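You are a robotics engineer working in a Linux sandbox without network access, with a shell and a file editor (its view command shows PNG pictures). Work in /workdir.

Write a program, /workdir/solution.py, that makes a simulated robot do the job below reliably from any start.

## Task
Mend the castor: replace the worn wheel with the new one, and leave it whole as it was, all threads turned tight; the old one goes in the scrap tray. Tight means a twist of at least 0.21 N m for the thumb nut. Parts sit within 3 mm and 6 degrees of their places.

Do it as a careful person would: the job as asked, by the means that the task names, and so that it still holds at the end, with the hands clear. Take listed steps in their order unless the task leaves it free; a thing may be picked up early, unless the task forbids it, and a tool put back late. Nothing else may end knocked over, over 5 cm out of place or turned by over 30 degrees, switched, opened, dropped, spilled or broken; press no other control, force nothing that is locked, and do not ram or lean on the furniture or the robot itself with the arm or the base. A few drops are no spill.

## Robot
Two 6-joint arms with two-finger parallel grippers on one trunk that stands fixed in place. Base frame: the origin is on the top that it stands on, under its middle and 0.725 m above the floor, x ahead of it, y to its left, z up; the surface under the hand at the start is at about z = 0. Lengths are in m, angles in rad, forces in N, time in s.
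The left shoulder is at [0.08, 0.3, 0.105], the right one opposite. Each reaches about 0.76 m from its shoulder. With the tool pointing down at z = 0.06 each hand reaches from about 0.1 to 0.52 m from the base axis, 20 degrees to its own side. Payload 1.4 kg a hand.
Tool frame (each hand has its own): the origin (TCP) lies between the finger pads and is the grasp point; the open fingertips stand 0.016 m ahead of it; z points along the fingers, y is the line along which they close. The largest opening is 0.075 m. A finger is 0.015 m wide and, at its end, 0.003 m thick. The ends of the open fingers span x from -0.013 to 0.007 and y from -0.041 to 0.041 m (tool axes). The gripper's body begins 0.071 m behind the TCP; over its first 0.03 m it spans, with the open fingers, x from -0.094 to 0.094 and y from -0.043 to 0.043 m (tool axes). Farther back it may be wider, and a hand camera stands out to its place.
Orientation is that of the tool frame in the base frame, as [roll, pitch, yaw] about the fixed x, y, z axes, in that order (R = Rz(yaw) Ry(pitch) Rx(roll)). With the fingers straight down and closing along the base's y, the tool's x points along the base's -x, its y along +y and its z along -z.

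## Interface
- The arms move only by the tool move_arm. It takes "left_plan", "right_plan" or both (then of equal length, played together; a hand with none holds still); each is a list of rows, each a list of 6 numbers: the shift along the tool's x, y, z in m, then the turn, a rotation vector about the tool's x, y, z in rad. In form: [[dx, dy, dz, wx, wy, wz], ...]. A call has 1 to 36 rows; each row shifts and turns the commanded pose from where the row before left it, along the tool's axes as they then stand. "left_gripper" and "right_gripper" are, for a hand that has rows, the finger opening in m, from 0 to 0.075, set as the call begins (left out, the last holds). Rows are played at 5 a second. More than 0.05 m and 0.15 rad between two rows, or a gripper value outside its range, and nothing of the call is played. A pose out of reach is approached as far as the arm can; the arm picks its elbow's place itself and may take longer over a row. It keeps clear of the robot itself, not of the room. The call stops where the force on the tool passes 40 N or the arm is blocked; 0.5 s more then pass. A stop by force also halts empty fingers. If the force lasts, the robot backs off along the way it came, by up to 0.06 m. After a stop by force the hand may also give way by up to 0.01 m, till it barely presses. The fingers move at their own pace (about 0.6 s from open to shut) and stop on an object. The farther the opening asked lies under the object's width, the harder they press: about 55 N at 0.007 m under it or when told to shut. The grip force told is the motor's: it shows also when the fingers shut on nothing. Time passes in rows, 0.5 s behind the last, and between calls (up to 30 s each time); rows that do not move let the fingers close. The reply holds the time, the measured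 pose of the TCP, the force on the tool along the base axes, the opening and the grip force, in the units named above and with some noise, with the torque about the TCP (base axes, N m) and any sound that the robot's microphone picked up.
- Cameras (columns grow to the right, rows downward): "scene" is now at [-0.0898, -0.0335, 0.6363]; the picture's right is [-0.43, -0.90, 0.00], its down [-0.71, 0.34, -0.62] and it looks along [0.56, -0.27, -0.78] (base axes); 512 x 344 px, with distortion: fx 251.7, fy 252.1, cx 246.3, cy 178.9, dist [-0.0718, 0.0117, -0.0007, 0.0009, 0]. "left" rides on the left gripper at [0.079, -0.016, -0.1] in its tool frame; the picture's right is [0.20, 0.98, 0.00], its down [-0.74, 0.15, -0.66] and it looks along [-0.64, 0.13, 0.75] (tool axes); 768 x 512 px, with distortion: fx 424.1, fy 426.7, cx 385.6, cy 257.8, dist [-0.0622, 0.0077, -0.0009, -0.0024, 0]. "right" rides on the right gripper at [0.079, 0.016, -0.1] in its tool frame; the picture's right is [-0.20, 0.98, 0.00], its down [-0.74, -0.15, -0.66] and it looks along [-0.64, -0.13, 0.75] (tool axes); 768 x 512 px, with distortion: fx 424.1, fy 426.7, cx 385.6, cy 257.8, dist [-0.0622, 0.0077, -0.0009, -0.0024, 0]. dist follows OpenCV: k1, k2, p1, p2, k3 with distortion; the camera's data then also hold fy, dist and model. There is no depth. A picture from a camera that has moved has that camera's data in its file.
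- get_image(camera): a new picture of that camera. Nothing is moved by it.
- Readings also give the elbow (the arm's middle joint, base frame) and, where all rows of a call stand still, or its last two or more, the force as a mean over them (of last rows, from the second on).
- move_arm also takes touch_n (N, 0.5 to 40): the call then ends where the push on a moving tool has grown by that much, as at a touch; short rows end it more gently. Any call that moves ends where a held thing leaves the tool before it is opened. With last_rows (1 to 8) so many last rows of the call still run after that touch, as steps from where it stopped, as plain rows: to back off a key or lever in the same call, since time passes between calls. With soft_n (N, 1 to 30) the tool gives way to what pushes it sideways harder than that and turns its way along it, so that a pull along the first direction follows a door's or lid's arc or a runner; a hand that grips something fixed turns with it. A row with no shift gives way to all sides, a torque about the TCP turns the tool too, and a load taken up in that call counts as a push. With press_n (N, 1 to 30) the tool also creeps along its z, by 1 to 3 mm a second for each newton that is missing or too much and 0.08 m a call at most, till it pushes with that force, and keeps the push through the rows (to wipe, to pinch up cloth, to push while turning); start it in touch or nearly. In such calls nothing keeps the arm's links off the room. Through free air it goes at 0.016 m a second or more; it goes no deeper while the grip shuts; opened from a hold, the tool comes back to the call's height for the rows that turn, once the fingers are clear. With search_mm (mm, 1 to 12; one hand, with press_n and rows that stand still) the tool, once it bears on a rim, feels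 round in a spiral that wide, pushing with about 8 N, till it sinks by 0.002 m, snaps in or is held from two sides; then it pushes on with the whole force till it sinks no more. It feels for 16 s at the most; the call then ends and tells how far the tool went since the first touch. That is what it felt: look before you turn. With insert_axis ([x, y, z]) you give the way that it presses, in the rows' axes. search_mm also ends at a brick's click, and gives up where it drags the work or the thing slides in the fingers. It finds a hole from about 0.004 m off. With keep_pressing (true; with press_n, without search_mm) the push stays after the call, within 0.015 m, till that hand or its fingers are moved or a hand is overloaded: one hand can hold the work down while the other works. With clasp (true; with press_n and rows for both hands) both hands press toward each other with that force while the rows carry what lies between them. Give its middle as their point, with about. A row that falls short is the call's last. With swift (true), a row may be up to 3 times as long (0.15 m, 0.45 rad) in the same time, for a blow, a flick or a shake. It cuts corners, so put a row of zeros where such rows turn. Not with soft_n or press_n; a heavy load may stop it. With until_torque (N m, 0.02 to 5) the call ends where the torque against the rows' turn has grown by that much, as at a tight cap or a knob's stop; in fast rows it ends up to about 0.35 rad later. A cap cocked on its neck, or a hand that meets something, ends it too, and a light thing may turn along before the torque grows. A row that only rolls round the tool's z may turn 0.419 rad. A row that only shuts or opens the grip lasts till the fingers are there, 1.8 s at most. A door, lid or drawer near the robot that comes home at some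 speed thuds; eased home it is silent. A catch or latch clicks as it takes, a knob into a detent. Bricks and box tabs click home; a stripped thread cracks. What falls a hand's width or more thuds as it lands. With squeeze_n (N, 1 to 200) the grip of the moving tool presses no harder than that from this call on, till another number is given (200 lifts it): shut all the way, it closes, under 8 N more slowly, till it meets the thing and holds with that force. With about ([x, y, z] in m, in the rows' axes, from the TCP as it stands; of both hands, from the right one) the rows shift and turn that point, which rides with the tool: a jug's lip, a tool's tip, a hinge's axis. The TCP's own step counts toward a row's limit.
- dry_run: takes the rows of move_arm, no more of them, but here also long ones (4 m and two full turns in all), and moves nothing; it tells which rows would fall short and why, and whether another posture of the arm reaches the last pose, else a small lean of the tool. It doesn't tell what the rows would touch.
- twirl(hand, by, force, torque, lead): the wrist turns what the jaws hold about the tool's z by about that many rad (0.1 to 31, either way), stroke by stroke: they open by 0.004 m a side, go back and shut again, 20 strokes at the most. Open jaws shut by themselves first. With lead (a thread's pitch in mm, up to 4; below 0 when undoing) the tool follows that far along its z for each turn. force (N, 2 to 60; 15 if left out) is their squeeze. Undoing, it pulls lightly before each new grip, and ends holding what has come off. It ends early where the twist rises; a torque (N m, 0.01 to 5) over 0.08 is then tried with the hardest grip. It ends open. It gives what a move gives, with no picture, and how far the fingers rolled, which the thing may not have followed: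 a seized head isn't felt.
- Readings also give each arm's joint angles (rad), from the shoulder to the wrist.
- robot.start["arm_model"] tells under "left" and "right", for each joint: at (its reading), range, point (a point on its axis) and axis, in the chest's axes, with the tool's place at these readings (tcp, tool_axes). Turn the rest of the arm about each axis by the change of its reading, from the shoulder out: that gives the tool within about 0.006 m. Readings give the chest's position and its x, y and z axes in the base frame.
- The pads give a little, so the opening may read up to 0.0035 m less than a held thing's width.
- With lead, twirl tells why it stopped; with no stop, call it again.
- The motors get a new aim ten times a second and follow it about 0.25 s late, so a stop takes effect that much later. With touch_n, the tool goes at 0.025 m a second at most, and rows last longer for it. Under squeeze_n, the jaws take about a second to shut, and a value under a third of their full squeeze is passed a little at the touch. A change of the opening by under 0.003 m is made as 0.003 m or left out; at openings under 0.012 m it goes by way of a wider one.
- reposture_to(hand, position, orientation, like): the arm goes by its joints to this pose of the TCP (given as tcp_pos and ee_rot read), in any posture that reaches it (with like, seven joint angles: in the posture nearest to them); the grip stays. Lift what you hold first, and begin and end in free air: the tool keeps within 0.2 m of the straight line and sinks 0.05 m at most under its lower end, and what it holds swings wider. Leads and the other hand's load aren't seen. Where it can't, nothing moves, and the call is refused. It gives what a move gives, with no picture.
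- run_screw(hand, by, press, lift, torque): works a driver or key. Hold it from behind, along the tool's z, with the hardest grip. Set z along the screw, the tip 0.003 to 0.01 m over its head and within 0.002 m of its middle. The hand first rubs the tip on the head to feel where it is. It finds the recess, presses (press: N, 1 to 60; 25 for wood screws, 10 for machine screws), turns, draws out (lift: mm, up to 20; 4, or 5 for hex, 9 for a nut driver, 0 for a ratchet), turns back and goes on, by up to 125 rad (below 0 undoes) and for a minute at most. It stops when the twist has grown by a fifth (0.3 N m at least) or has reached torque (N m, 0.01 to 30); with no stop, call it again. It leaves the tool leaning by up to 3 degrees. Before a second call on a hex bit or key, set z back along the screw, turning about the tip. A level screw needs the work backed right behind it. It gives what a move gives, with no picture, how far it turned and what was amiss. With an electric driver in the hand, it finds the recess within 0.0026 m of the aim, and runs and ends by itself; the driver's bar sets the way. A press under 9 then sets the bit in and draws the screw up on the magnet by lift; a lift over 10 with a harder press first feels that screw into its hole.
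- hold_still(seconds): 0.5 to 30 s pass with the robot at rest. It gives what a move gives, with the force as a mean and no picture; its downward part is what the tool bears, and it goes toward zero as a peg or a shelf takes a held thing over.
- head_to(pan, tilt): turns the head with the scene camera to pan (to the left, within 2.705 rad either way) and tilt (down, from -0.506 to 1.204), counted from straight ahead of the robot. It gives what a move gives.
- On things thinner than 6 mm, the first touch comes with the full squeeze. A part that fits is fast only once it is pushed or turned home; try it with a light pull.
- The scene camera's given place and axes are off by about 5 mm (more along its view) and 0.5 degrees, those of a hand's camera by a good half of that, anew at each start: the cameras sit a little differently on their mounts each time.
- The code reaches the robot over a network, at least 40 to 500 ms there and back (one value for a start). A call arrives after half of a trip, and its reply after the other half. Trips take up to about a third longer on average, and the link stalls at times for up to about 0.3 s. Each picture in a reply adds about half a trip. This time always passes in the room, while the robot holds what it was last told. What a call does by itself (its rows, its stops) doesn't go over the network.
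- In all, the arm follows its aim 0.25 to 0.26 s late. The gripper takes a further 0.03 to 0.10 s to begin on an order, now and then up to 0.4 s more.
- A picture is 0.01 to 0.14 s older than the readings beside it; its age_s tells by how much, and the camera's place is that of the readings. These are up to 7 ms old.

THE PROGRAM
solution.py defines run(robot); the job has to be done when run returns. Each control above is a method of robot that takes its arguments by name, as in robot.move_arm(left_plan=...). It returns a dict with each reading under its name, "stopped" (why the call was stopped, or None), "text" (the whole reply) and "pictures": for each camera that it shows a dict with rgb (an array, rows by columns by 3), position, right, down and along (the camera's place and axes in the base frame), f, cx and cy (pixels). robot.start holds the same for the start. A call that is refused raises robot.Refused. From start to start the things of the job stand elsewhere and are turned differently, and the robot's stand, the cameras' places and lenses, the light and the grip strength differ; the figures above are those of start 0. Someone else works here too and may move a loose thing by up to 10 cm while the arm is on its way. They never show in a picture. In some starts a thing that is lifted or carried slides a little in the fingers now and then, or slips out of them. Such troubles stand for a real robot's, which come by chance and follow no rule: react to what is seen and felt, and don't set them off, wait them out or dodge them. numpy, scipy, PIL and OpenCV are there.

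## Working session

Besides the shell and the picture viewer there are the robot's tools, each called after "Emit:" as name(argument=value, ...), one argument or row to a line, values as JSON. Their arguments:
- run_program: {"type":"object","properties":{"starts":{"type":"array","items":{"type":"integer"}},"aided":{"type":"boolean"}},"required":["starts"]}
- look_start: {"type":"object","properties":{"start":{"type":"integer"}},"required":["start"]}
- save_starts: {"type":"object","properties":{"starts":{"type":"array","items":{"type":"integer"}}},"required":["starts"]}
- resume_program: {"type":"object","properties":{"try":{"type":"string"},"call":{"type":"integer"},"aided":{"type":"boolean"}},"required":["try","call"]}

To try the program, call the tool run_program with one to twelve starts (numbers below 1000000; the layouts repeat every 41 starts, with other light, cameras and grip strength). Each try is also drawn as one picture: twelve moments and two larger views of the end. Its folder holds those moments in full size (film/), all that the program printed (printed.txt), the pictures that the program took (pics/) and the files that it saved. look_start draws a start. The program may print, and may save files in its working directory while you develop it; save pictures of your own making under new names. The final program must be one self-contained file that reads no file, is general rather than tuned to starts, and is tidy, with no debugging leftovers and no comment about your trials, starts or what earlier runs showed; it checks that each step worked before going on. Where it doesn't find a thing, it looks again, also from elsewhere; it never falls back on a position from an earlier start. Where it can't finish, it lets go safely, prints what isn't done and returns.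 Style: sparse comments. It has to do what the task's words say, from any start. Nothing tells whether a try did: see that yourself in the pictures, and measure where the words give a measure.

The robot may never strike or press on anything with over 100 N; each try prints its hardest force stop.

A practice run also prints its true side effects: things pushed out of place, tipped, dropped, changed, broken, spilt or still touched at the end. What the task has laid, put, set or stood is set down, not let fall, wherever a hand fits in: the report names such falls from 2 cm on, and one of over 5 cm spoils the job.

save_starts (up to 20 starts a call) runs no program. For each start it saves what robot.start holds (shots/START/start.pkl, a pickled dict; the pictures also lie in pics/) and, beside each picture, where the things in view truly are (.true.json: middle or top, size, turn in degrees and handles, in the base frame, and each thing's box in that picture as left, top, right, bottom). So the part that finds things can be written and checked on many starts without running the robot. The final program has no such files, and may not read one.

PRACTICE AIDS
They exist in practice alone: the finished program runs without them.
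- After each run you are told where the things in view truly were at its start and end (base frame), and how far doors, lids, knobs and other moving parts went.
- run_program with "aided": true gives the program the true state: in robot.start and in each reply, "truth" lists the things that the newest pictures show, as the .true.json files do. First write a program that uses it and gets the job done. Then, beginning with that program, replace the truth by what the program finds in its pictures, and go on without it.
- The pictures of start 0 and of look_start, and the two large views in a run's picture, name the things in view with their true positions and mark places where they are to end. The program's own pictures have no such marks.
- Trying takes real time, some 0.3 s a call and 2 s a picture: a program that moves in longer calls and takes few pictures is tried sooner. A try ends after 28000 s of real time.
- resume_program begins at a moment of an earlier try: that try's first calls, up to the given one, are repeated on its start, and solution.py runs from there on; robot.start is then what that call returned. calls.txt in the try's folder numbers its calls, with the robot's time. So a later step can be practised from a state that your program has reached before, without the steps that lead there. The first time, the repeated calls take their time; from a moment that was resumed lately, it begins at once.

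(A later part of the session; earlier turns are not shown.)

```bash
cd /workdir && cat sol/c.py sol/d.py
```

```text
# ---------------------------------------------------------------- the arms

def heading_of(T):
    """Where a downward tool faces: away from its camera."""
    return bearing(T[:3, 1]) - np.pi / 2


def standing(point, heading):
    """The pose of an upright part whose y axis has this heading."""
    return pose(rot(Z * (heading - np.pi / 2)), point)


class Arm:
    """Kinematics, a running estimate of the readings' errors, and moves to true poses."""
    JOINTS = [0, 1, 3, 4, 5, 6]
    PLAY = np.array([0.2, 0.1, 0.1, 0.15, 0.2, 0.25]) * DEG

    def __init__(self, job, name):
        self.job, self.name = job, name
        model, chest = job.now['arm_model'][name], np.array(job.now['chest position'])
        self.rest, self.limits = np.array(model['at'])[self.JOINTS], np.array(model['range'])[self.JOINTS]
        self.limits[2, 0] = 0.7  # a straighter elbow reads its own friction as a large force
        self.pivots = np.array(model['point'])[self.JOINTS] + chest
        self.axes = unit(np.array(model['axis'])[self.JOINTS])
        self.home = pose(nearest_rotation(model['tool_axes']), model['tcp'] + chest)
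        # joint offsets, shift of the base, and joint play that holds only near where it was seen
        self.error = np.zeros(15)
        self.cov = np.diag(np.r_[np.array([2, 0.7, 0.7, 3, 3, 4]) * DEG, [0.012] * 3, self.PLAY] ** 2)
        self.seen_at = None
        self.mount = self.fit = None
        self.load = None
        self.snapped = False
        self.descent = []
        self.aim = self.reading()

    def forward(self, q):
        T, axes, pivots = np.eye(4), [], []
        for axis, pivot, angle in zip(self.axes, self.pivots, q - self.rest):
            axes.append(T[:3, :3] @ axis)
            pivots.append(apply(T, pivot))
            T = T @ twist(np.r_[0, 0, 0, axis * angle], pivot)
        T = T @ self.home
        return T, np.hstack([np.cross(axes, T[:3, 3] - pivots), axes]).T

    def inverse(self, goal, q):
        for _ in range(30):
            T, J = self.forward(q)
            miss = np.r_[goal[:3, 3] - T[:3, 3], log(goal[:3, :3] @ T[:3, :3].T)]
            if np.abs(miss).max() < 2e-5:
                return q
            step = np.linalg.solve(J.T @ J + 1e-5 * np.eye(6), J.T @ miss)
            q = q + step * min(1, 0.4 / np.abs(step).max())
        return None

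    def sense(self, what):
        return np.array(self.job.now[f'{self.name}_{what}'])

    def reading(self):
        return pose(Rotation.from_euler('xyz', self.sense('ee_rot')).as_matrix(), self.sense('tcp_pos'))

    def joints(self):
        told = self.sense('joint angles')[self.JOINTS]
        q = self.inverse(self.reading(), told)
        return told if q is None else q

    def play_kept(self, q):
        return np.zeros(6) if self.seen_at is None else np.exp(-np.abs(q - self.seen_at) / 0.15)

    def at(self):
        """Where the tool truly is."""
        q = self.joints()
        return moved(self.forward(q + self.error[:6] + self.error[9:] * self.play_kept(q))[0], self.error[6:9])

    def solve(self, goal):
        """The joint readings at which the tool truly has this pose."""
        q = self.rest.copy()
        azimuth = self.azimuth(goal[:3, 3])
        q[0], q[5] = azimuth * self.axes[0, 2], wrap(heading_of(goal) - azimuth) * self.axes[5, 2]
        q = self.inverse(moved(goal, -self.error[6:9]), q)
        if q is None:
            return None
        q = q - self.error[:6]
        return q - self.error[9:] * self.play_kept(q)

    def learn(self, seen, noise):
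        q = self.joints()
        kept = self.play_kept(q)
        fade = np.r_[np.ones(9), kept]
        before = self.error = self.error * fade
        drift = np.r_[[0] * 6, [1e-8] * 3, self.PLAY ** 2 * (1.25 - kept ** 2)]
        self.cov = self.cov * np.outer(fade, fade) + np.diag(drift)
        self.seen_at = q
        for _ in range(2):
            T, J = self.forward(q + self.error[:6] + self.error[9:])
            H = np.hstack([J, np.eye(6)[:, :3], J])
            miss = np.r_[seen[:3, 3] - T[:3, 3] - self.error[6:9], log(seen[:3, :3] @ T[:3, :3].T)]
            gain = self.cov @ H.T @ np.linalg.inv(H @ self.cov @ H.T + noise)
            self.error = before + gain @ (miss + H @ (self.error - before))
        self.cov = self.cov - gain @ H @ self.cov

    def allow_for_sag(self):
        self.cov[:6, :6] += np.eye(6) * (0.4 * DEG) ** 2

    def azimuth(self, point):
        return bearing(point - self.pivots[0])

    def yaw(self):
        """How far the hand is turned from facing away from the shoulder, in degrees."""
        return wrap(heading_of(self.at()) - self.azimuth(self.at()[:3, 3])) / DEG

    def reaches(self, *goals, margin=0.015):
        for goal in goals:
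            q = self.solve(goal)
            if q is None or np.minimum(q - self.limits[:, 0], self.limits[:, 1] - q).min() < margin:
                return False
        return True

    def within_limits(self, q):
        """These joint angles with the wrist short of its ends, and the TCP kept in its place."""
        over = q - np.clip(q, self.limits[:, 0] + 0.01, self.limits[:, 1] - 0.01)
        J = self.forward(q)[1][:3]
        return q - over + np.r_[np.linalg.solve(J[:, :3], J @ over), 0, 0, 0]

    def leaning(self, goal, pivot=None):
        """This pose, leaned outward as far as the wrist needs."""
        pivot = apply(goal, PADS) if pivot is None else pivot
        across = rot(Z * self.azimuth(pivot)) @ Y
        for lean in np.r_[0:8, 8:60:2] * DEG:
            T = twist(np.r_[0, 0, 0, -lean * across], pivot) @ goal
            if self.reaches(T):
                return T
        raise Trouble(f'the {self.name} arm cannot reach {np.round(goal[:3, 3], 2)}')

    def overlook(self, point, distance, yaw=0):
        """A pose that points at this place from above."""
        R = rot(Z * (self.azimuth(point) + yaw)) @ DOWN
        return self.leaning(pose(R, point + Z * distance), point if apart(point, self.pivots[0]) > 0.22 else None)

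    def play(self, rows, gap=None, **options):
        """Gives why the rows were not played to their end, or None."""
        if gap is not None:
            options[self.name + '_gripper'] = float(gap)
        for first in range(0, len(rows), 36):
            some = rows[first:first + 36]
            reply = self.job.now = self.job.robot.move_arm(**{self.name + '_plan': some}, **options)
            self.snapped |= 'snap' in reply['text'].partition('heard')[2].partition('\n')[0]
            stop = reply['stopped'] or next((key for key in reply if 'reach' in key), None)
            for row in some:
                self.aim = self.aim @ pose(rot(row[3:]), row[:3])
            if stop:
                self.aim = self.reading()
            if self.load and self.lost():
                raise Slipped(f'the {self.load.name} slipped out of the fingers')
            if stop:
                return stop
        return None

    def must(self, stop):
        if stop:
            raise Trouble(f'the {self.name} arm was stopped: {stop}')

    def rows_through(self, path):
        rows, T = [], self.aim
        for goal in path:
            step = inv(T) @ goal
            rows.append([*np.round(step[:3, 3], 4).tolist(), *np.round(log(step[:3, :3]), 3).tolist()])
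            T = T @ pose(rot(rows[-1][3:]), rows[-1][:3])
        return rows

    def go(self, *goals, step=0.04, turn=0.14, trim=False, **options):
        """Move through true poses. With trim, the present lag behind the aim is made up for."""
        q = self.inverse(self.aim, self.joints())
        q = self.joints() if q is None else q
        lag = q - self.joints() if trim else 0
        path = [self.aim]
        for goal in goals:
            end = self.solve(goal)
            if end is None:
                raise Trouble(f'the {self.name} arm cannot reach {np.round(goal[:3, 3], 2)}')
            end, count, excess = self.within_limits(end + lag), 1, 2
            while excess > 1:
                leg = [self.forward(q + (end - q) * (k + 1) / count)[0] for k in range(count)]
                hops = [inv(a) @ b for a, b in zip(path[-1:] + leg, leg)]
                excess = max(max(np.linalg.norm(h[:3, 3]) / step, np.linalg.norm(log(h[:3, :3])) / turn)
                             for h in hops)
                count = max(count + 1, int(count * excess))
            path, q = path + leg, end
        return self.play(self.rows_through(path[1:]), **options)

    def settle(self, goal, tolerance=0.001):
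        """Go down to this pose and make up for the lag. False if the hand lands on something."""
        push = max(0, self.sense('wrist_force')[2])
        for k in range(3):
            stop = self.go(goal, step=0.004, trim=k > 0)
            miss = (self.at() - goal)[:3, 3]
            if stop or miss[2] > 0.002 and self.sense('wrist_force')[2] > push + 10:
                return False
            if np.abs(miss).max() < tolerance:
                break
        return True

    def grip(self, part, squeeze, over=0.003):
        """Shut the fingers. Tells whether they hold something as wide as this part."""
        for _ in range(3):
            self.play([STILL] * 2, 0, squeeze_n=squeeze)
            if self.sense('finger_gap') < part.width + 0.001:
                break
        return -0.005 < self.sense('finger_gap') - part.width < over

    def open(self, gap):
        self.load = None
        self.play([STILL], gap)

    def lost(self):
        return self.sense('finger_gap') < self.load.width - 0.007

    def holding(self):
        """Where the held part is."""
        return self.at() @ self.load.offset


# ---------------------------------------------------------------- seeing

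class View:
    """A picture with the transform from the base frame to its camera, and what blocks the sight."""

    def __init__(self, pic, T, screens):
        self.pic, self.T, self.screens = pic, T, screens


class Bench:
    """What is known about the things and the hands, kept up to date by looking."""

    def __init__(self, robot):
        self.robot, self.now = robot, robot.start
        self.arms = self.left, self.right = Arm(self, 'left'), Arm(self, 'right')
        self.fork, self.castor = fork_shape(), None
        nut = bush_shape(4.15, (14.8, 4, 14), (9, 0, 4))
        self.cap = Cap('cap', cap_shape(), 9, 15, 18, (0, 0, 119), 1.5, 25)
        self.axle_nut = SmallPart('axle nut', nut, 15, 14, 29.5, (0, 0, 104), 3.5, 28)
        self.rear_nut = SmallPart('rear nut', nut, 15, 14, 29.5, (0, -88, 104), 3.5, 28)
        self.plate = Plate('side plate', plate_shape(), 62, 10, 34, (0, -44, 94), 1.5, 40, range(0, 180, 12))
        self.spacer = SmallPart('spacer', bush_shape(6.35, (11, 0, 12.1)), 11, 12, 22, (0, 0, 81), 2, 25)
        self.spacer.steepest = 90
        self.worn, self.new = Wheel('worn wheel'), Wheel('new wheel')
        self.new.seated = False
        self.tray = Tray('scrap tray', tray_shape(), 100, 28, range(0, 90, 10))
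        self.parts = [self.cap, self.axle_nut, self.rear_nut, self.plate, self.spacer, self.worn, self.new]

    def assembly(self, without=None):
        shape = Shape()
        shape.add(self.fork, np.zeros(3))
        for part in self.parts:
            if part.seated and part is not without:
                shape.add(part.shape, part.seat + Z * part.proud)
        return shape

    def lying(self, without=None):
        return [t for t in [self.tray, *self.parts] if t.pose is not None and t is not without]

    def obstacles(self, without=None):
        return [(self.assembly(without), self.castor)] + [(t.shape, t.pose) for t in self.lying(without)]

    def on_board(self, point):
        """How far this place lies inside the board's edge."""
        x, y, _ = apply(inv(self.castor), point).T
        return np.minimum(0.115 - abs(x - 0.02), 0.46 - abs(y))

    def ground(self, point):
        return np.array([point[0], point[1], BOARD if self.on_board(point) > 0 else 0])

    def picture(self, camera):
        return Picture(self.robot.get_image(camera=camera)['pictures'][camera])

    def measure_mount(self, arm, pic):
        """Find the hand camera's place on the hand by the outline of the open fingers."""
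        shape, told = finger_outline(0.075), inv(pic.pose) @ arm.reading()
        starts = slide(pic, shape, told, [], np.zeros(3), 50, scales=(0.92, 0.96, 1, 1.04, 1.08))
        slack = [0.004] * 3 + [0.003] * 3
        fit = max((refine(pic, shape, S, [], np.zeros(3), slack, told) for _, S in starts),
                  key=lambda f: f.hits)
        arm.mount = fit.pose
        return fit.score > 0.5

    def measure_castor(self, pic):
        """Find the castor in a scene picture, starting from what is yellow like its cap."""
        r, g, b = cv2.GaussianBlur(pic.rgb.astype(np.float32), (0, 0), 1).transpose(2, 0, 1)
        yellow = (np.minimum(0.8 * r, g) - b) / (r + g + 60)
        yellow -= cv2.GaussianBlur(yellow, (0, 0), 5)
        rows, columns = np.nonzero(yellow == cv2.dilate(yellow, np.ones((9, 9))))
        shape, centre, spots, starts = self.assembly(), np.array([0, -0.04, 0.08]), [], []
        for k in np.argsort(-yellow[rows, columns])[:60]:
            ray = pic.pose[:3, :3] @ pic.ray((columns[k], rows[k]))
            point = pic.pose[:3, 3] + ray * (0.127 - pic.pose[2, 3]) / min(ray[2], -0.01)
            if 0.1 < point[0] < 0.45 and abs(point[1]) < 0.4:
                spots.append(point * [1, 1, 0])
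        for point in spots[:4]:
            for heading in np.arange(0, 360, 8) * DEG:
                T = inv(pic.pose) @ standing(point, heading)
                starts += slide(pic, shape, T, [], centre, 6)[:1]
        slack, axes = [0.01, 0.01, 0.002, 0.005, 0.005, 0.1], pic.pose[:3, :3].T
        fits = [refine(pic, shape, S, [], centre, slack, axes=axes, widest=2.5)
                for _, S in sorted(starts, key=lambda s: -s[0])[:4]]
        fit = max(fits, key=lambda f: f.hits, default=None)
        if fit:
            turned = (fit.pose @ twist(np.r_[0, 0, 0, 0, 0, a * DEG], centre) for a in np.arange(-7, 7.1, 0.7))
            fit = max((refine(pic, shape, S, [], centre, slack, axes=axes, widest=4) for S in turned),
                      key=lambda f: f.hits)
        if fit and fit.score > 0.45:
            T = pic.pose @ fit.pose
            self.castor = standing(apply(T, Z * 0.08) * [1, 1, 0], bearing(T[:3, 1]))
            return View(pic, fit.pose @ inv(self.castor), [])

    def look(self, arm, without=None):
        """Take a hand picture; measure the held part, and the hand's place by the castor."""
        pic, hand = self.picture(arm.name), hand_shape(arm.sense('finger_gap'))
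        screens = [(hand, arm.mount, 0.0015)]
        if arm.load:
            self.measure_load(arm, pic, [(hand, arm.mount, 0.0006)])
            screens.append((arm.load.shape, arm.mount @ arm.load.offset, 0.002))
        self.measure_hand(arm, pic, screens, self.assembly(without))
        return View(pic, arm.mount @ inv(arm.at()), screens)

    def measure_load(self, arm, pic, screens):
        """Measure the held part. It stays near where it was gripped, unless it is clearly elsewhere.

        A small part shows no depth: it is taken to move sideways while it stands, along its axis once lifted."""
        part = arm.load
        up, middle = unit(part.gripped[:3, 2] * [1, 0, 1]), apply(part.gripped, part.middle) * [1, 0, 1]
        squared = np.array([-Y, np.cross(Y, up), up]).T
        T = arm.mount @ pose(squared, middle - squared @ part.middle)
        axes, slack = T[:3, :3], np.array([0.0004, 0.0004, 0.0004, 0.03, 0.01, 0.01])
        fit = refine(pic, part.shape, T, screens, part.middle, slack, widest=2.5)
        if part.radius > 0.03:
            counts, freedom = (14, 12, 12), (15, 15, 6)
        else:
            counts, freedom = ((8, 12, 4), (1, 15, 6)) if part.lifted else ((8, 1, 4), (15, 1, 6))
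        spans = [FIXED, *zip((0.001, 0.001, 0.0012 / part.radius), counts), FIXED, FIXED]
        slack[1:4] *= freedom
        for start in scan(pic, part.shape, T, screens, part.middle, axes, spans):
            other = refine(pic, part.shape, start, screens, part.middle, slack, T, axes, 2.5)
            if other.hits > 1.15 * fit.hits + 3:
                fit = other
                part.gripped = inv(arm.mount) @ fit.pose
        part.offset = inv(arm.mount) @ fit.pose
        part.fit = fit  # DEV

    def measure_hand(self, arm, pic, screens, shape):
        T, centre, fits = arm.mount @ inv(arm.at()) @ self.castor, (0, -0.04, 0.08), []
        if arm.seen_at is not None:
            slack = [0.004] * 3 + [0.015] * 3
            fits.append(refine(pic, shape, T, screens, centre, slack))
            if fits[0].score < 0.7:
                starts = slide(pic, shape, T, screens, centre, 24, np.arange(-2, 3) * DEG)
                others = [refine(pic, shape, S, screens, centre, slack, T) for _, S in starts]
                fits += [f for f in others if f.score > 0.68 and f.hits > 1.15 * fits[0].hits]
        if not fits or fits[-1].score < 0.55 and len(visible(pic, shape, T, screens)) > 300:
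            reach = 50 if fits else 110
            starts = slide(pic, shape, T, screens, centre, reach, np.arange(-8, 9, 2) * DEG, (0.93, 1, 1.07))
            fits += [refine(pic, shape, S, screens, centre, [0.01] * 3 + [0.1] * 3) for _, S in starts]
        fit = arm.fit = max(fits, key=lambda f: f.hits, default=Fit(T, None))
        if fit.score > 0.5 and fit.hits > 40:
            camera = self.castor @ inv(fit.pose)
            seen = camera @ arm.mount
            G = np.kron(np.eye(2), camera[:3, :3])
            G[:3, 3:] = np.cross(np.eye(3), seen[:3, 3] - apply(self.castor, centre)) @ camera[:3, :3]
            doubt = 4 + (250 / fit.hits) ** 2
            arm.learn(seen, doubt * G @ fit.cov @ G.T + np.diag([5e-5] * 3 + [5e-4] * 3) ** 2)

    def screens(self, view, thing):
        return view.screens + [(shape, view.T @ T, 0.001) for shape, T in self.obstacles(thing)]

    def best_fit(self, view, thing, starts, widths=(6,)):
        """The best fit from these pairs of start and prior, if it is good enough."""
        screens = self.screens(view, thing)

        def fitted(start, prior, widest):
            return prior, refine(view.pic, thing.shape, start, screens, thing.middle, thing.slack(prior),
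                                 view.T @ prior, view.T[:3, :3], widest)

        fits = [fitted(view.T @ start, prior, w) for (start, prior), w in product(starts, widths)]
        for prior, fit in sorted(fits, key=lambda f: -f[1].merit)[:1]:
            sight = unit(apply(fit.pose, thing.middle))
            fits += [fitted(moved(fit.pose, sight * d), prior, 2.5) for d in (-0.007, -0.003, 0, 0.003, 0.007)]
        good = [f for _, f in fits if f.hits > 0.2 * thing.shape.seen(f.pose)[2].sum()
                and thing.rating(view.pic, f) > min(0.45, thing.likely)]
        return max(good, key=lambda f: f.merit, default=None)

    def vacant(self, thing, point):
        """Whether a thing may be here: on the table, short of the leaflet, and not where another part is."""
        x, y, _ = apply(inv(self.castor), point)
        others = [apply(self.castor, p.seat) if p.seated else apply(p.pose, p.middle) for p in self.parts
                  if p not in (thing, self.plate) and (p.seated or p.pose is not None)]
        return x < 0.19 and abs(y) < 0.55 and all(apart(point, p) > 0.014 for p in others)

    def match(self, view, thing, guesses, reach):
        screens, eye, starts = self.screens(view, thing), inv(view.T)[:3, 3], []
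        for guess in guesses:
            middle = apply(guess, thing.middle)
            for merit, S in slide(view.pic, thing.shape, view.T @ guess, screens, thing.middle, reach,
                                  sides=thing.sides):
                ray = apply(inv(view.T) @ S, thing.middle) - eye
                level = eye + ray * (middle[2] - eye[2]) / ray[2]
                starts.append((merit, level, moved(guess, eye + ray - middle), moved(guess, level - middle)))
        starts = (s[2:] for s in sorted(starts, key=lambda s: -s[0]) if self.vacant(thing, s[1]))
        return self.best_fit(view, thing, list(islice(starts, 8 + len(guesses) // 50)))

    def locate(self, view, thing):
        """Measure a lying thing at or near the place where it is expected. Gives the rating, or 0."""
        T = view.T @ thing.pose
        step = 4 * np.linalg.norm(T[:3, 3]) / view.pic.f[0]
        spans = [(step, 12), (step, 12), (0.003, 2), FIXED, FIXED, (0.03, 2 * (len(thing.turns) > 1))]
        around = scan(view.pic, thing.shape, T, self.screens(view, thing), thing.middle, view.T[:3, :3], spans)
        fit, *others = (self.best_fit(view, thing, [(inv(view.T) @ S, thing.pose) for S in starts], (2.5, 6))
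                        for starts in ([T], around))
        if isinstance(thing, SmallPart):
            foot = thing.foot(thing.pose)
            others += [self.match(view, thing, [moved(S, foot) for S in stances], 40)
                       for stances, _ in thing.stances()[:3 if thing.askew(thing.pose) else 2]]
        for other in filter(None, others):
            if not fit or other.merit > 1.2 * fit.merit and other.score > min(fit.score - 0.03, 0.8):
                fit = other
        rating = thing.rating(view.pic, fit) if fit else 0
        if rating < thing.likely:
            return 0
        thing.pose = thing.settled(inv(view.T) @ fit.pose)
        thing.fit = fit  # DEV
        return rating

    def spots(self, view, thing, step, height):
        """Places all over the view where a thing could lie: on the table, or at this height on another."""
        eye, obstacles = inv(view.T), self.obstacles(thing)
        for uv in product(*(np.arange(step / 2, size, step) for size in view.pic.size)):
            ray = eye[:3, :3] @ view.pic.ray(uv)
            point = eye[:3, 3] + ray * (height + thing.middle[2] - eye[2, 3]) / min(ray[2], -0.01)
            x, y, _ = apply(inv(self.castor), point)
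            if -0.3 < x < 0.2 and abs(y) < 0.6 and apart(point, eye[:3, 3]) < 3 * eye[2, 3]:
                if not height:
                    yield self.ground(point)
                elif any(shape.holds(T, [point - thing.middle], 0.018) for shape, T in obstacles):
                    yield point - thing.middle

    def search(self, view, thing):
        """Look for a thing all over this view. Gives the best fit's rating, or 0."""
        step, rating = 32 if isinstance(thing, Wheel) and view.pic.size[0] < 600 else 80, 0
        for stances, heights in thing.stances():
            spots = [spot for height in heights for spot in self.spots(view, thing, step, height)]
            fit = self.match(view, thing, [moved(S, p) for p in spots for S in stances], step // 2 + 6)
            if fit and thing.rating(view.pic, fit) > rating:
                thing.pose, rating = thing.settled(inv(view.T) @ fit.pose), thing.rating(view.pic, fit)
                thing.fit = fit  # DEV
            if rating > 0.7:
                break
        return rating
```

```bash
cd /workdir && sed -n 1,400p sol/e.py
```

```text
# ---------------------------------------------------------------- the job

HIGH = 0.148
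SWING = 105
CLIMB = 0.00125 * 2 * SWING / 360
THREAD = 0.0072
TIGHT = 0.45
YAWS = 0, 30, -30, 60, -60, 72, -72, 90, -90
LEANS = -34 * DEG, 39 * DEG


def left_over(offset):
    """The roll that a part keeps when the hand leans as far as it may to set it upright."""
    needed = np.arctan2(offset[2, 1], -offset[2, 2])
    return np.clip(needed, *LEANS) - needed


class Job(Bench):
    def __init__(self, robot):
        super().__init__(robot)
        self.nuts = self.rear_nut, self.axle_nut
        self.busy = None
        self.blocked, self.failed = [], []
        self.steps = self.programme(self.scrap, self.worn)

    def programme(self, step, wheel):
        """Take the castor apart, do this step with its wheel, and build it up with the new one."""
        stack = self.spacer, self.plate, *self.nuts, self.cap
        return ([(self.remove, p) for p in stack[::-1]] + [(step, wheel)]
                + [(self.gather, p) for p in stack if p is not self.plate]
                + [(self.install, p) for p in (self.new, *stack)] + [(self.check, self.worn)])

    # ---- moving about

    def raised(self, arm, T):
        """This pose, high enough for the hand and its load to pass over the castor."""
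        hang = 0.016
        if arm.load:
            hang = arm.load.tips + 0.016 + 0.15 * arm.load.radius
        return arm.leaning(moved(T, Z * max(0, HIGH + hang - T[2, 3])))

    def travel(self, arm, goal, gap=None):
        if self.busy not in (None, arm):
            self.rest(self.busy)
        self.busy, arm.descent, here = arm, [], arm.at()
        if apart(here[:3, 3], goal[:3, 3]) > 0.025 or np.linalg.norm(log((inv(here) @ goal)[:3, :3])) > 0.6:
            top = self.raised(arm, here)
            if top[2, 3] > here[2, 3] + 0.004:
                low = moved(here, Z * min(0.03, top[2, 3] - here[2, 3]))
                arm.must(arm.go(arm.leaning(low), top, step=0.025))
            if here[:3, 2] @ goal[:3, 2] < np.cos(45 * DEG):
                arm.must(arm.go(arm.overlook(top[:3, 3], 0.01)))
            arm.must(arm.go(self.raised(arm, goal), gap=gap))
        arm.must(arm.go(goal, step=0.02, gap=gap))

    def rest(self, arm):
        shoulder = arm.pivots[0]
        self.busy = arm
        self.travel(arm, arm.overlook(shoulder * [1, 1.15, 0] + 0.16 * X, 0.17))
        self.busy = None

    def clear(self, arm, T, gap, margin, without=None):
        """Whether hand and wrist keep off the robot, the leaflet, the board's edge and all things."""
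        hand, wrist = hand_points(gap), apply(T, [(-0.043, 0, -z) for z in (0.12, 0.16, 0.2, 0.24)])
        points, as_read = apply(T, hand), apply(arm.forward(arm.solve(T))[0], hand)
        lowest = points[points[:, 2] < 0.007]
        leaflet = np.interp(margin, (-0.002, 0.002, 0.005), (0.2, 0.18, 0.145))
        return (apart(points, 0).min() > 0.064 + np.clip(margin, -0.003, 0.007)
                and all(apart(wrist, a.pivots[0]).min() > 0.17 for a in self.arms if a is not arm)
                and not self.assembly().holds(self.castor, wrist, 0.05)
                and all(apart(as_read, a.pivots[0]).min() > 0.076 + 2 * np.clip(margin, -0.003, 0.007)
                        for a in self.arms)
                and (apply(inv(self.castor), points) @ [1, 0, -0.36]).max() < leaflet
                and (self.on_board(apply(T, PADS)) > 0 or (self.on_board(lowest) < -margin).all())
                and not any(shape.holds(place, points, margin) for shape, place in self.obstacles(without)))

    # ---- finding

    def survey(self):
        for arm in self.arms:
            pic = Picture(self.robot.start['pictures'][arm.name])
            for _ in range(3):
                if self.measure_mount(arm, pic):
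                    break
                self.rest(arm)
                pic = self.picture(arm.name)
            else:
                raise Trouble(f'the {arm.name} camera does not show the fingers')
        for arm in self.arms:
            self.rest(arm)
        for pan, down in ((0, 1.0), (-0.4, 1.0), (0.4, 1.0), (0, 0.7)):
            self.now = self.robot.head_to(pan=pan, tilt=down)
            view = self.measure_castor(self.picture('scene'))
            if view:
                break
        else:
            raise Trouble('the castor was not found')
        self.search(view, self.new)
        self.search(view, self.tray)
        for arm, thing in ((self.left, self.new), (self.right, self.tray)):
            hidden = arm.at()[:3, 3]
            self.calibrate(arm)
            self.find(thing, hidden)

    def calibrate(self, arm):
        target = apply(self.castor, (0, -0.03, 0.08))
        target -= 0.03 * unit((target - arm.pivots[0]) * [1, 1, 0])
        good = 0
        for yaw, distance in ((0, 0.14), (-50, 0.12), (50, 0.12), (0, 0.11), (-25, 0.15), (25, 0.15)):
            self.travel(arm, arm.overlook(target, distance if good else max(distance, 0.14), yaw * DEG))
            self.look(arm)
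            good += arm.fit.score > 0.5
            if good == 3:
                return
        raise Trouble(f'the {arm.name} camera does not show the castor')

    def inspect(self, point, yaw=0):
        """A view of this place on the table, from the nearer hand."""
        arm = next((a for a in self.arms if a.load), None)
        arm = arm or min(self.arms, key=lambda a: apart(a.pivots[0], point))
        out = (point - arm.pivots[0]) * [1, 1, 0]
        target = arm.pivots[0] * [1, 1, 0] + unit(out) * np.clip(np.linalg.norm(out) - 0.03, 0.16, 0.45)
        self.travel(arm, self.raised(arm, arm.overlook(target, 0.18, yaw * DEG)))
        return self.look(arm)

    def seek(self, thing, hint=None):
        """Look for a thing where it was last seen, then all over the bench. Tells whether it was found."""
        if thing.pose is not None or hint is None:
            hint = (self.castor if thing.pose is None else thing.pose)[:3, 3]
        rows = (0.04, 0, 7), (-0.13, 0, 7), (-0.08, 80, 4), (-0.08, -80, 4)
        views = [(apply(self.castor, (x, y, 0)), yaw) for x, yaw, n in rows for y in np.linspace(-0.42, 0.42, n)]
        views = [v for v in views if apart(v[0], 0) > 0.15]
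        views.sort(key=lambda v: apart(v[0], hint) + abs(v[1]) / 1e3)
        for place, yaw in [(hint, 0)] * (thing.pose is not None) + views:
            view = self.inspect(place, yaw)
            if thing.pose is not None and self.locate(view, thing) > thing.certain:
                return True
            if self.search(view, thing) > thing.likely:
                if self.locate(self.inspect(thing.pose[:3, 3], yaw), thing) > thing.certain:
                    return True
            thing.pose = None
        return False

    def find(self, thing, hint=None):
        if not self.seek(thing, hint):
            raise Lost(f'the {thing.name} was not found')

    def follow(self, arm, part):
        """Look at a lying part again. False if it had to be searched for."""
        view = self.look(arm)
        if self.locate(view, part):
            return True
        if self.search(view, part) < part.certain:
            self.find(part)
        return False

    # ---- planning

    def seat(self, part, z=None):
        """The part's pose on its stud."""
        return self.castor @ pose(p=[*part.seat[:2], part.seat[2] + part.proud if z is None else z])

    def untried(self, G):
        return not any(apart(G[:3, 3], F[:3, 3]) < 0.012 and np.abs(G - F).max() < 0.12 for F in self.failed)

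    def serves(self, arm, part, P, offset, rise, margin, spare=0.03):
        """Whether the hand fits around the part at P and can lift it from there."""
        G = P @ inv(offset)
        return (self.untried(G) and arm.reaches(G, moved(G, Z * rise), margin=spare)
                and self.clear(arm, G, part.gap, margin, part))

    def facing(self, arm, part, P, offset, rise, margin, spare=0.03, yaws=YAWS):
        """P, turned about its own axis as far as the part's symmetry lets it, to suit the hand. Else None."""
        ahead = arm.azimuth(P[:3, 3]) - bearing(P[:3, 1])
        turns = ahead + np.array(yaws) * DEG
        if part is self.plate:
            turns = sorted((0, np.pi), key=lambda turn: abs(wrap(turn - ahead)))
        poses = (P @ pose(rot(Z * turn)) for turn in turns)
        return next((Q for Q in poses if self.serves(arm, part, Q, offset, rise, margin, spare)), None)

    def on_stud(self, arm, part, offset, spare):
        rise = part.free + 0.004 - part.seat[2] - part.proud
        return self.facing(arm, part, self.seat(part), offset, rise, -0.004, spare, [0])

    def in_tray(self, arm, offset):
        return self.facing(arm, self.worn, pose(p=self.tray.pose[:3, 3] + Z * 0.004), offset, 0.04, 0)

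    def room(self, part, P, margin):
        """Whether the part can lie level and free at P."""
        points = apply(P, part.shape.edges[::4, :3])
        inside = self.on_board(points)
        return ((inside.min() > 0.012 or inside.max() < -0.02)
                and apart(points, self.tray.pose[:3, 3]).min() > self.tray.radius
                and all(apart(P[:3, 3], place) > 0.08 for place in self.blocked)
                and not any(shape.holds(place, points, margin) for shape, place in self.obstacles(part)))

    def elbow_room(self, point):
        """How far a place is from being too near the robot to work at."""
        return min(apart(point, 0) - 0.13, *(apart(point, a.pivots[0]) - 0.19 for a in self.arms))

    def parking(self, arm, part, offset, room=0):
        """A free place near the castor for a part that is held so, with room to right it. Else None."""
        spots = [self.ground(apply(self.castor, (x, y, 0))) for x in np.arange(-0.2, 0.1, 0.018)
                 for y in np.arange(-0.42, 0.43, 0.02)]
        spots = [p for p in spots if self.elbow_room(p) > room and apart(p, arm.pivots[0]) < 0.52]
        home, yaws, stance, grips = self.seat(part)[:3, 3], YAWS[:5], np.eye(4), [offset]
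        if part.lean is not None:
            yaws, stance = YAWS, part.resting(rot(X * left_over(offset)))
            grips += [part.hold_askew(stance, lean) for lean in LEANS]
        spots.sort(key=lambda p: apart(p, home) + 0.3 * apart(p, arm.pivots[0])
                   - 4 * min(self.elbow_room(p), 0.04 + 1.5 * part.radius))
        for spot in spots:
            for yaw in yaws:
                Q = standing(spot, arm.azimuth(spot) + yaw * DEG) @ stance
                if self.room(part, Q, 0.025) and all(self.serves(arm, part, Q, g, 0.04, 0.014) for g in grips):
                    return Q

    def plan(self, part):
        """The arm, grip and pose to take a part by: with the least lean that serves both ends of its way.

        Failing that, a lying part is taken in any way, to be put down and gripped anew. Else None."""
        start, crowded, part.lean = self.seat(part) if part.seated else part.pose, [], None
        if not part.seated and part.askew(start):
            return self.plan_righting(part)
        demands = [(True, 0.007, 0.14, 1.5 * part.radius), (True, 0.007, 0.14, 0), (True, 0.007, 0.04, 0),
                   (True, 0.002, 0.04, 0), (False, 0.007, 0, 0), (False, 0.002, 0, 0), (True, -0.002, 0.04, 0),
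                   (False, -0.002, 0, 0)]
        for direct, margin, spare, room in demands:
            for aside, lean in product([0] if direct else part.asides, np.arange(0, 25 if room else 40, 3) * DEG):
                for arm in sorted(self.arms, key=lambda a: apart(a.pivots[0], start[:3, 3])):
                    offset = part.hold(lean) @ pose(p=Y * aside)
                    on_stud = self.on_stud(arm, part, offset, spare)
                    end = self.in_tray(arm, offset) if part is self.worn else on_stud
                    if (arm, room) in crowded or direct and end is None:
                        continue
                    Q = on_stud if part.seated else self.facing(arm, part, start, offset, 0.035, margin)
                    if Q is None:
                        continue
                    to_park = not direct or part.seated and part is not self.worn
                    if to_park and self.parking(arm, part, offset, room) is None:
                        crowded.append((arm, room))
                    else:
                        return arm, offset, Q

    def plan_righting(self, part):
        """A grip on a part that lies askew, leaning against the way that it has to be turned."""
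        P, grips, crowded = part.pose, [], []
        for arm in self.arms:
            turns = np.array([0, np.pi]) - np.arctan2(P[2, 0], P[2, 1])
            if tilt(P) < 15 * DEG:
                turns = np.arange(12) * np.pi / 6
            for turn, lean in product(turns, np.linspace(*LEANS, 13)):
                Q = P @ pose(rot(Z * turn))
                yaw = wrap(bearing(Q[:3, 0]) + np.pi / 2 - arm.azimuth(Q[:3, 3]))
                cost = abs(left_over(part.hold_askew(Q, lean))) + 0.3 * abs(lean) + 0.03 * abs(yaw)
                grips.append((cost + 0.3 * apart(arm.pivots[0], Q[:3, 3]), arm, Q, lean))
        for margin, (_, arm, Q, lean) in product((0.005, 0, -0.002), sorted(grips, key=lambda g: g[0])):
            offset, part.lean = part.hold_askew(Q, lean), lean
            if crowded.count(arm) < 2 and self.serves(arm, part, Q, offset, 0.035, margin, 0.08):
                if self.parking(arm, part, offset) is not None:
                    return arm, offset, Q
                crowded.append(arm)

    def hindrance(self, part, point):
        """A measure of how much would be in the way of a grip at this place."""
        x, y, _ = apply(inv(self.castor), point)
        gaps = [np.hypot(x - 0.02, y - np.clip(y, -0.14, 0)) - 0.11, 0.12 - x, self.elbow_room(point) - 0.02,
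                3 * (abs(self.on_board(point)) - 0.02)]
        gaps += [apart(point, t.pose[:3, 3]) - t.radius - 0.04 for t in self.lying(part)]
        return np.exp(-np.array(gaps) / 0.04).sum()

    def ways_out(self, part):
        """Headings and lengths of the shifts that take a lying part to more open places, the best first."""
        middle, points = apply(part.pose, part.middle), apply(part.pose, part.shape.edges[::3, :3])
        obstacles, found = self.obstacles(part), []
        step_up = np.inf if self.on_board(middle) > 0 else max(0, self.on_board(points).max())
        for heading in np.arange(0, 360, 15) * DEG:
            for length in np.arange(0.01, 0.141, 0.01):
                way = rot(Z * heading) @ X * length
                if (self.on_board(points + way).max() > step_up + 0.002
                        or any(shape.holds(T, points + way, -0.002) for shape, T in obstacles)):
                    break
                found.append((self.hindrance(part, middle + way) / self.hindrance(part, middle), heading, length))
        return [f[1:] for f in sorted(found, key=lambda f: f[0] + 2 * f[2]) if f[0] < 0.85]

    def pushers(self, tip, heading):
        """Openings and poses of the hand that have a finger's end at this place, to push along the heading."""
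        leans = [np.zeros(3)] + [rot(Z * a * DEG) @ X * b * DEG for b in (14, 28, 42) for a in range(0, 360, 45)]
        for turn, lean, side in product((90, -90, 55, -55, 125, -125, 0, 180), leans, (0, 1, -1)):
            R = rot(lean) @ rot(Z * (heading + turn * DEG)) @ DOWN
            end = tip + Z * 0.006 * abs(R[2, 0])
            yield 0.075 if side else 0.006, pose(R, end - R @ (TIPS + side * 0.039 * Y))

    def passers(self, arms, gap, T, shifts, without=None):
        """The arms whose hand is free at T and at these shifts from there."""
        poses = [moved(T, shift) for shift in shifts]
        for S in poses:
            points = apply(S, hand_points(gap))
            if ((points[:, 2] < BOARD * (self.on_board(points) > -0.003) + 0.001).any()
                    or any(shape.holds(place, points, 0.001) for shape, place in self.obstacles(without))):
                return []
        return [a for a in arms if all(a.reaches(S) and self.clear(a, S, gap, 0.001, without) for S in poses)]

    def plan_shove(self, part):
        """An arm, opening, pose and shift by which one finger pushes a part to a more open place. Else None."""
        middle, points = apply(part.pose, part.middle), apply(part.pose, part.shape.edges[:, :3])
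        arms, starts = sorted(self.arms, key=lambda a: apart(a.pivots[0], middle)), {}
        for heading, length in self.ways_out(part):
            along, across, _ = rot(Z * heading).T
            tip = middle - along * (((middle - points) @ along).max() + 0.011)
            tip = min((tip + across * d for d in (-0.003, 0.003)), key=lambda p: self.hindrance(part, p))
            tip[2] = max(part.foot(part.pose)[2] + 0.004, BOARD * (self.on_board(tip) > -0.012) + 0.003)
            if tip[2] > points[:, 2].max() - 0.002:
                continue
            if heading not in starts:
                free = ((gap, T, self.passers(arms, gap, T, np.outer((0, 0.015, 0.03), Z)))
                        for gap, T in self.pushers(tip, heading) if self.untried(T))
                starts[heading] = list(islice((start for start in free if start[2]), 15))
            way = along * (length + 0.006)
            for gap, T, able in starts[heading]:
                for arm in self.passers(able, gap, T, np.outer((1, 0.75, 0.5, 0.25), way), part):
                    return arm, gap, T, way

    # ---- handling

    def alike(self, part, P, Q):
        """P, turned about its own axis as near to Q as the part's symmetry lets it."""
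        turn = bearing((inv(P) @ Q)[:3, 0])
        return P @ pose(rot(Z * (np.round(turn / np.pi) * np.pi if part is self.plate else turn)))

    def unmoved(self, part, Q):
        return apart(Q[:3, 3], part.pose[:3, 3]) < 0.012 and Q[:3, 2] @ part.pose[:3, 2] > np.cos(20 * DEG)

    def shove(self, part):
        """Push a lying part to a more open place. False if there is no way to."""
        planned = self.plan_shove(part)
        if planned is None:
            return False
        arm, gap, T, way = planned
        hover, middle = 2 * part.depth(part.pose) + 0.01, apply(part.pose, part.middle)
        self.travel(arm, arm.leaning(moved(T, Z * hover)), gap)
        self.locate(self.look(arm), part)
        shift = (apply(part.pose, part.middle) - middle) * [1, 1, 0]
        if np.linalg.norm(shift) < 0.012:
            self.failed.append(T)
            if arm.settle(moved(T, shift), 0.002):
                start = arm.at()
                arm.go(*(moved(start, way * share) for share in (0.33, 0.66, 1)), step=0.003, touch_n=18)
                pushed = (arm.at() - start)[:3, 3] @ unit(way) - 0.006
                part.pose = moved(part.pose, unit(way) * max(0, pushed))
                arm.go(moved(arm.at(), -0.004 * unit(way)))
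            self.lift(arm, hover)
        self.find(part)
        return True

    def pick(self, part):
        """Take hold of a part, on its stud or on the table."""
        self.failed = []
        if not part.seated and part.pose is None:
            self.find(part)
        for attempt in range(10):
            planned = self.plan(part)
            if not part.seated and (planned is None or attempt % 4 == 3) and self.shove(part):
                continue
            if planned is None:
                raise Trouble(f'no hand can get at the {part.name}')
            arm, offset, Q = planned
            self.travel(arm, arm.leaning(moved(Q @ inv(offset), Z * part.hover(Q))), part.gap)
            for rise in (0.006, 0) if part.seated else (0.006, 0, None):
                if part.seated:
                    self.look(arm)
                elif self.follow(arm, part) and self.unmoved(part, Q):
                    Q = self.alike(part, part.pose, Q)
                    offset = offset if part.lean is None else part.hold_askew(Q, part.lean)
                else:
                    break
                if rise is not None and not arm.settle(moved(Q @ inv(offset), Z * rise), 0.001 + rise / 4):
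                    self.failed.append(Q @ inv(offset))
                    break
            else:
                if not part.seated:
                    arm.grip(part, 6)
                if arm.grip(part, part.squeeze, -0.0002):
                    arm.load, part.pose, part.lifted, self.failed = part, None, False, []
                    part.offset = part.gripped = inv(arm.at()) @ Q
                    return arm
                arm.open(part.gap)
            if self.busy is arm:
                self.lift(arm, part.hover(Q))
        raise Trouble(f'the {part.name} could not be gripped')

    def lift(self, arm, height):
        start = arm.at()
        rises = np.linspace(0, height, int(abs(height) / 0.012) + 2)[1:]
        arm.go(*(arm.leaning(moved(start, Z * rise)) for rise in rises), step=0.005)

    def pull_off(self, arm):
        """Lift the held part off its stud. Tells whether it came off."""
        part = arm.load
        for _ in range(2):
```

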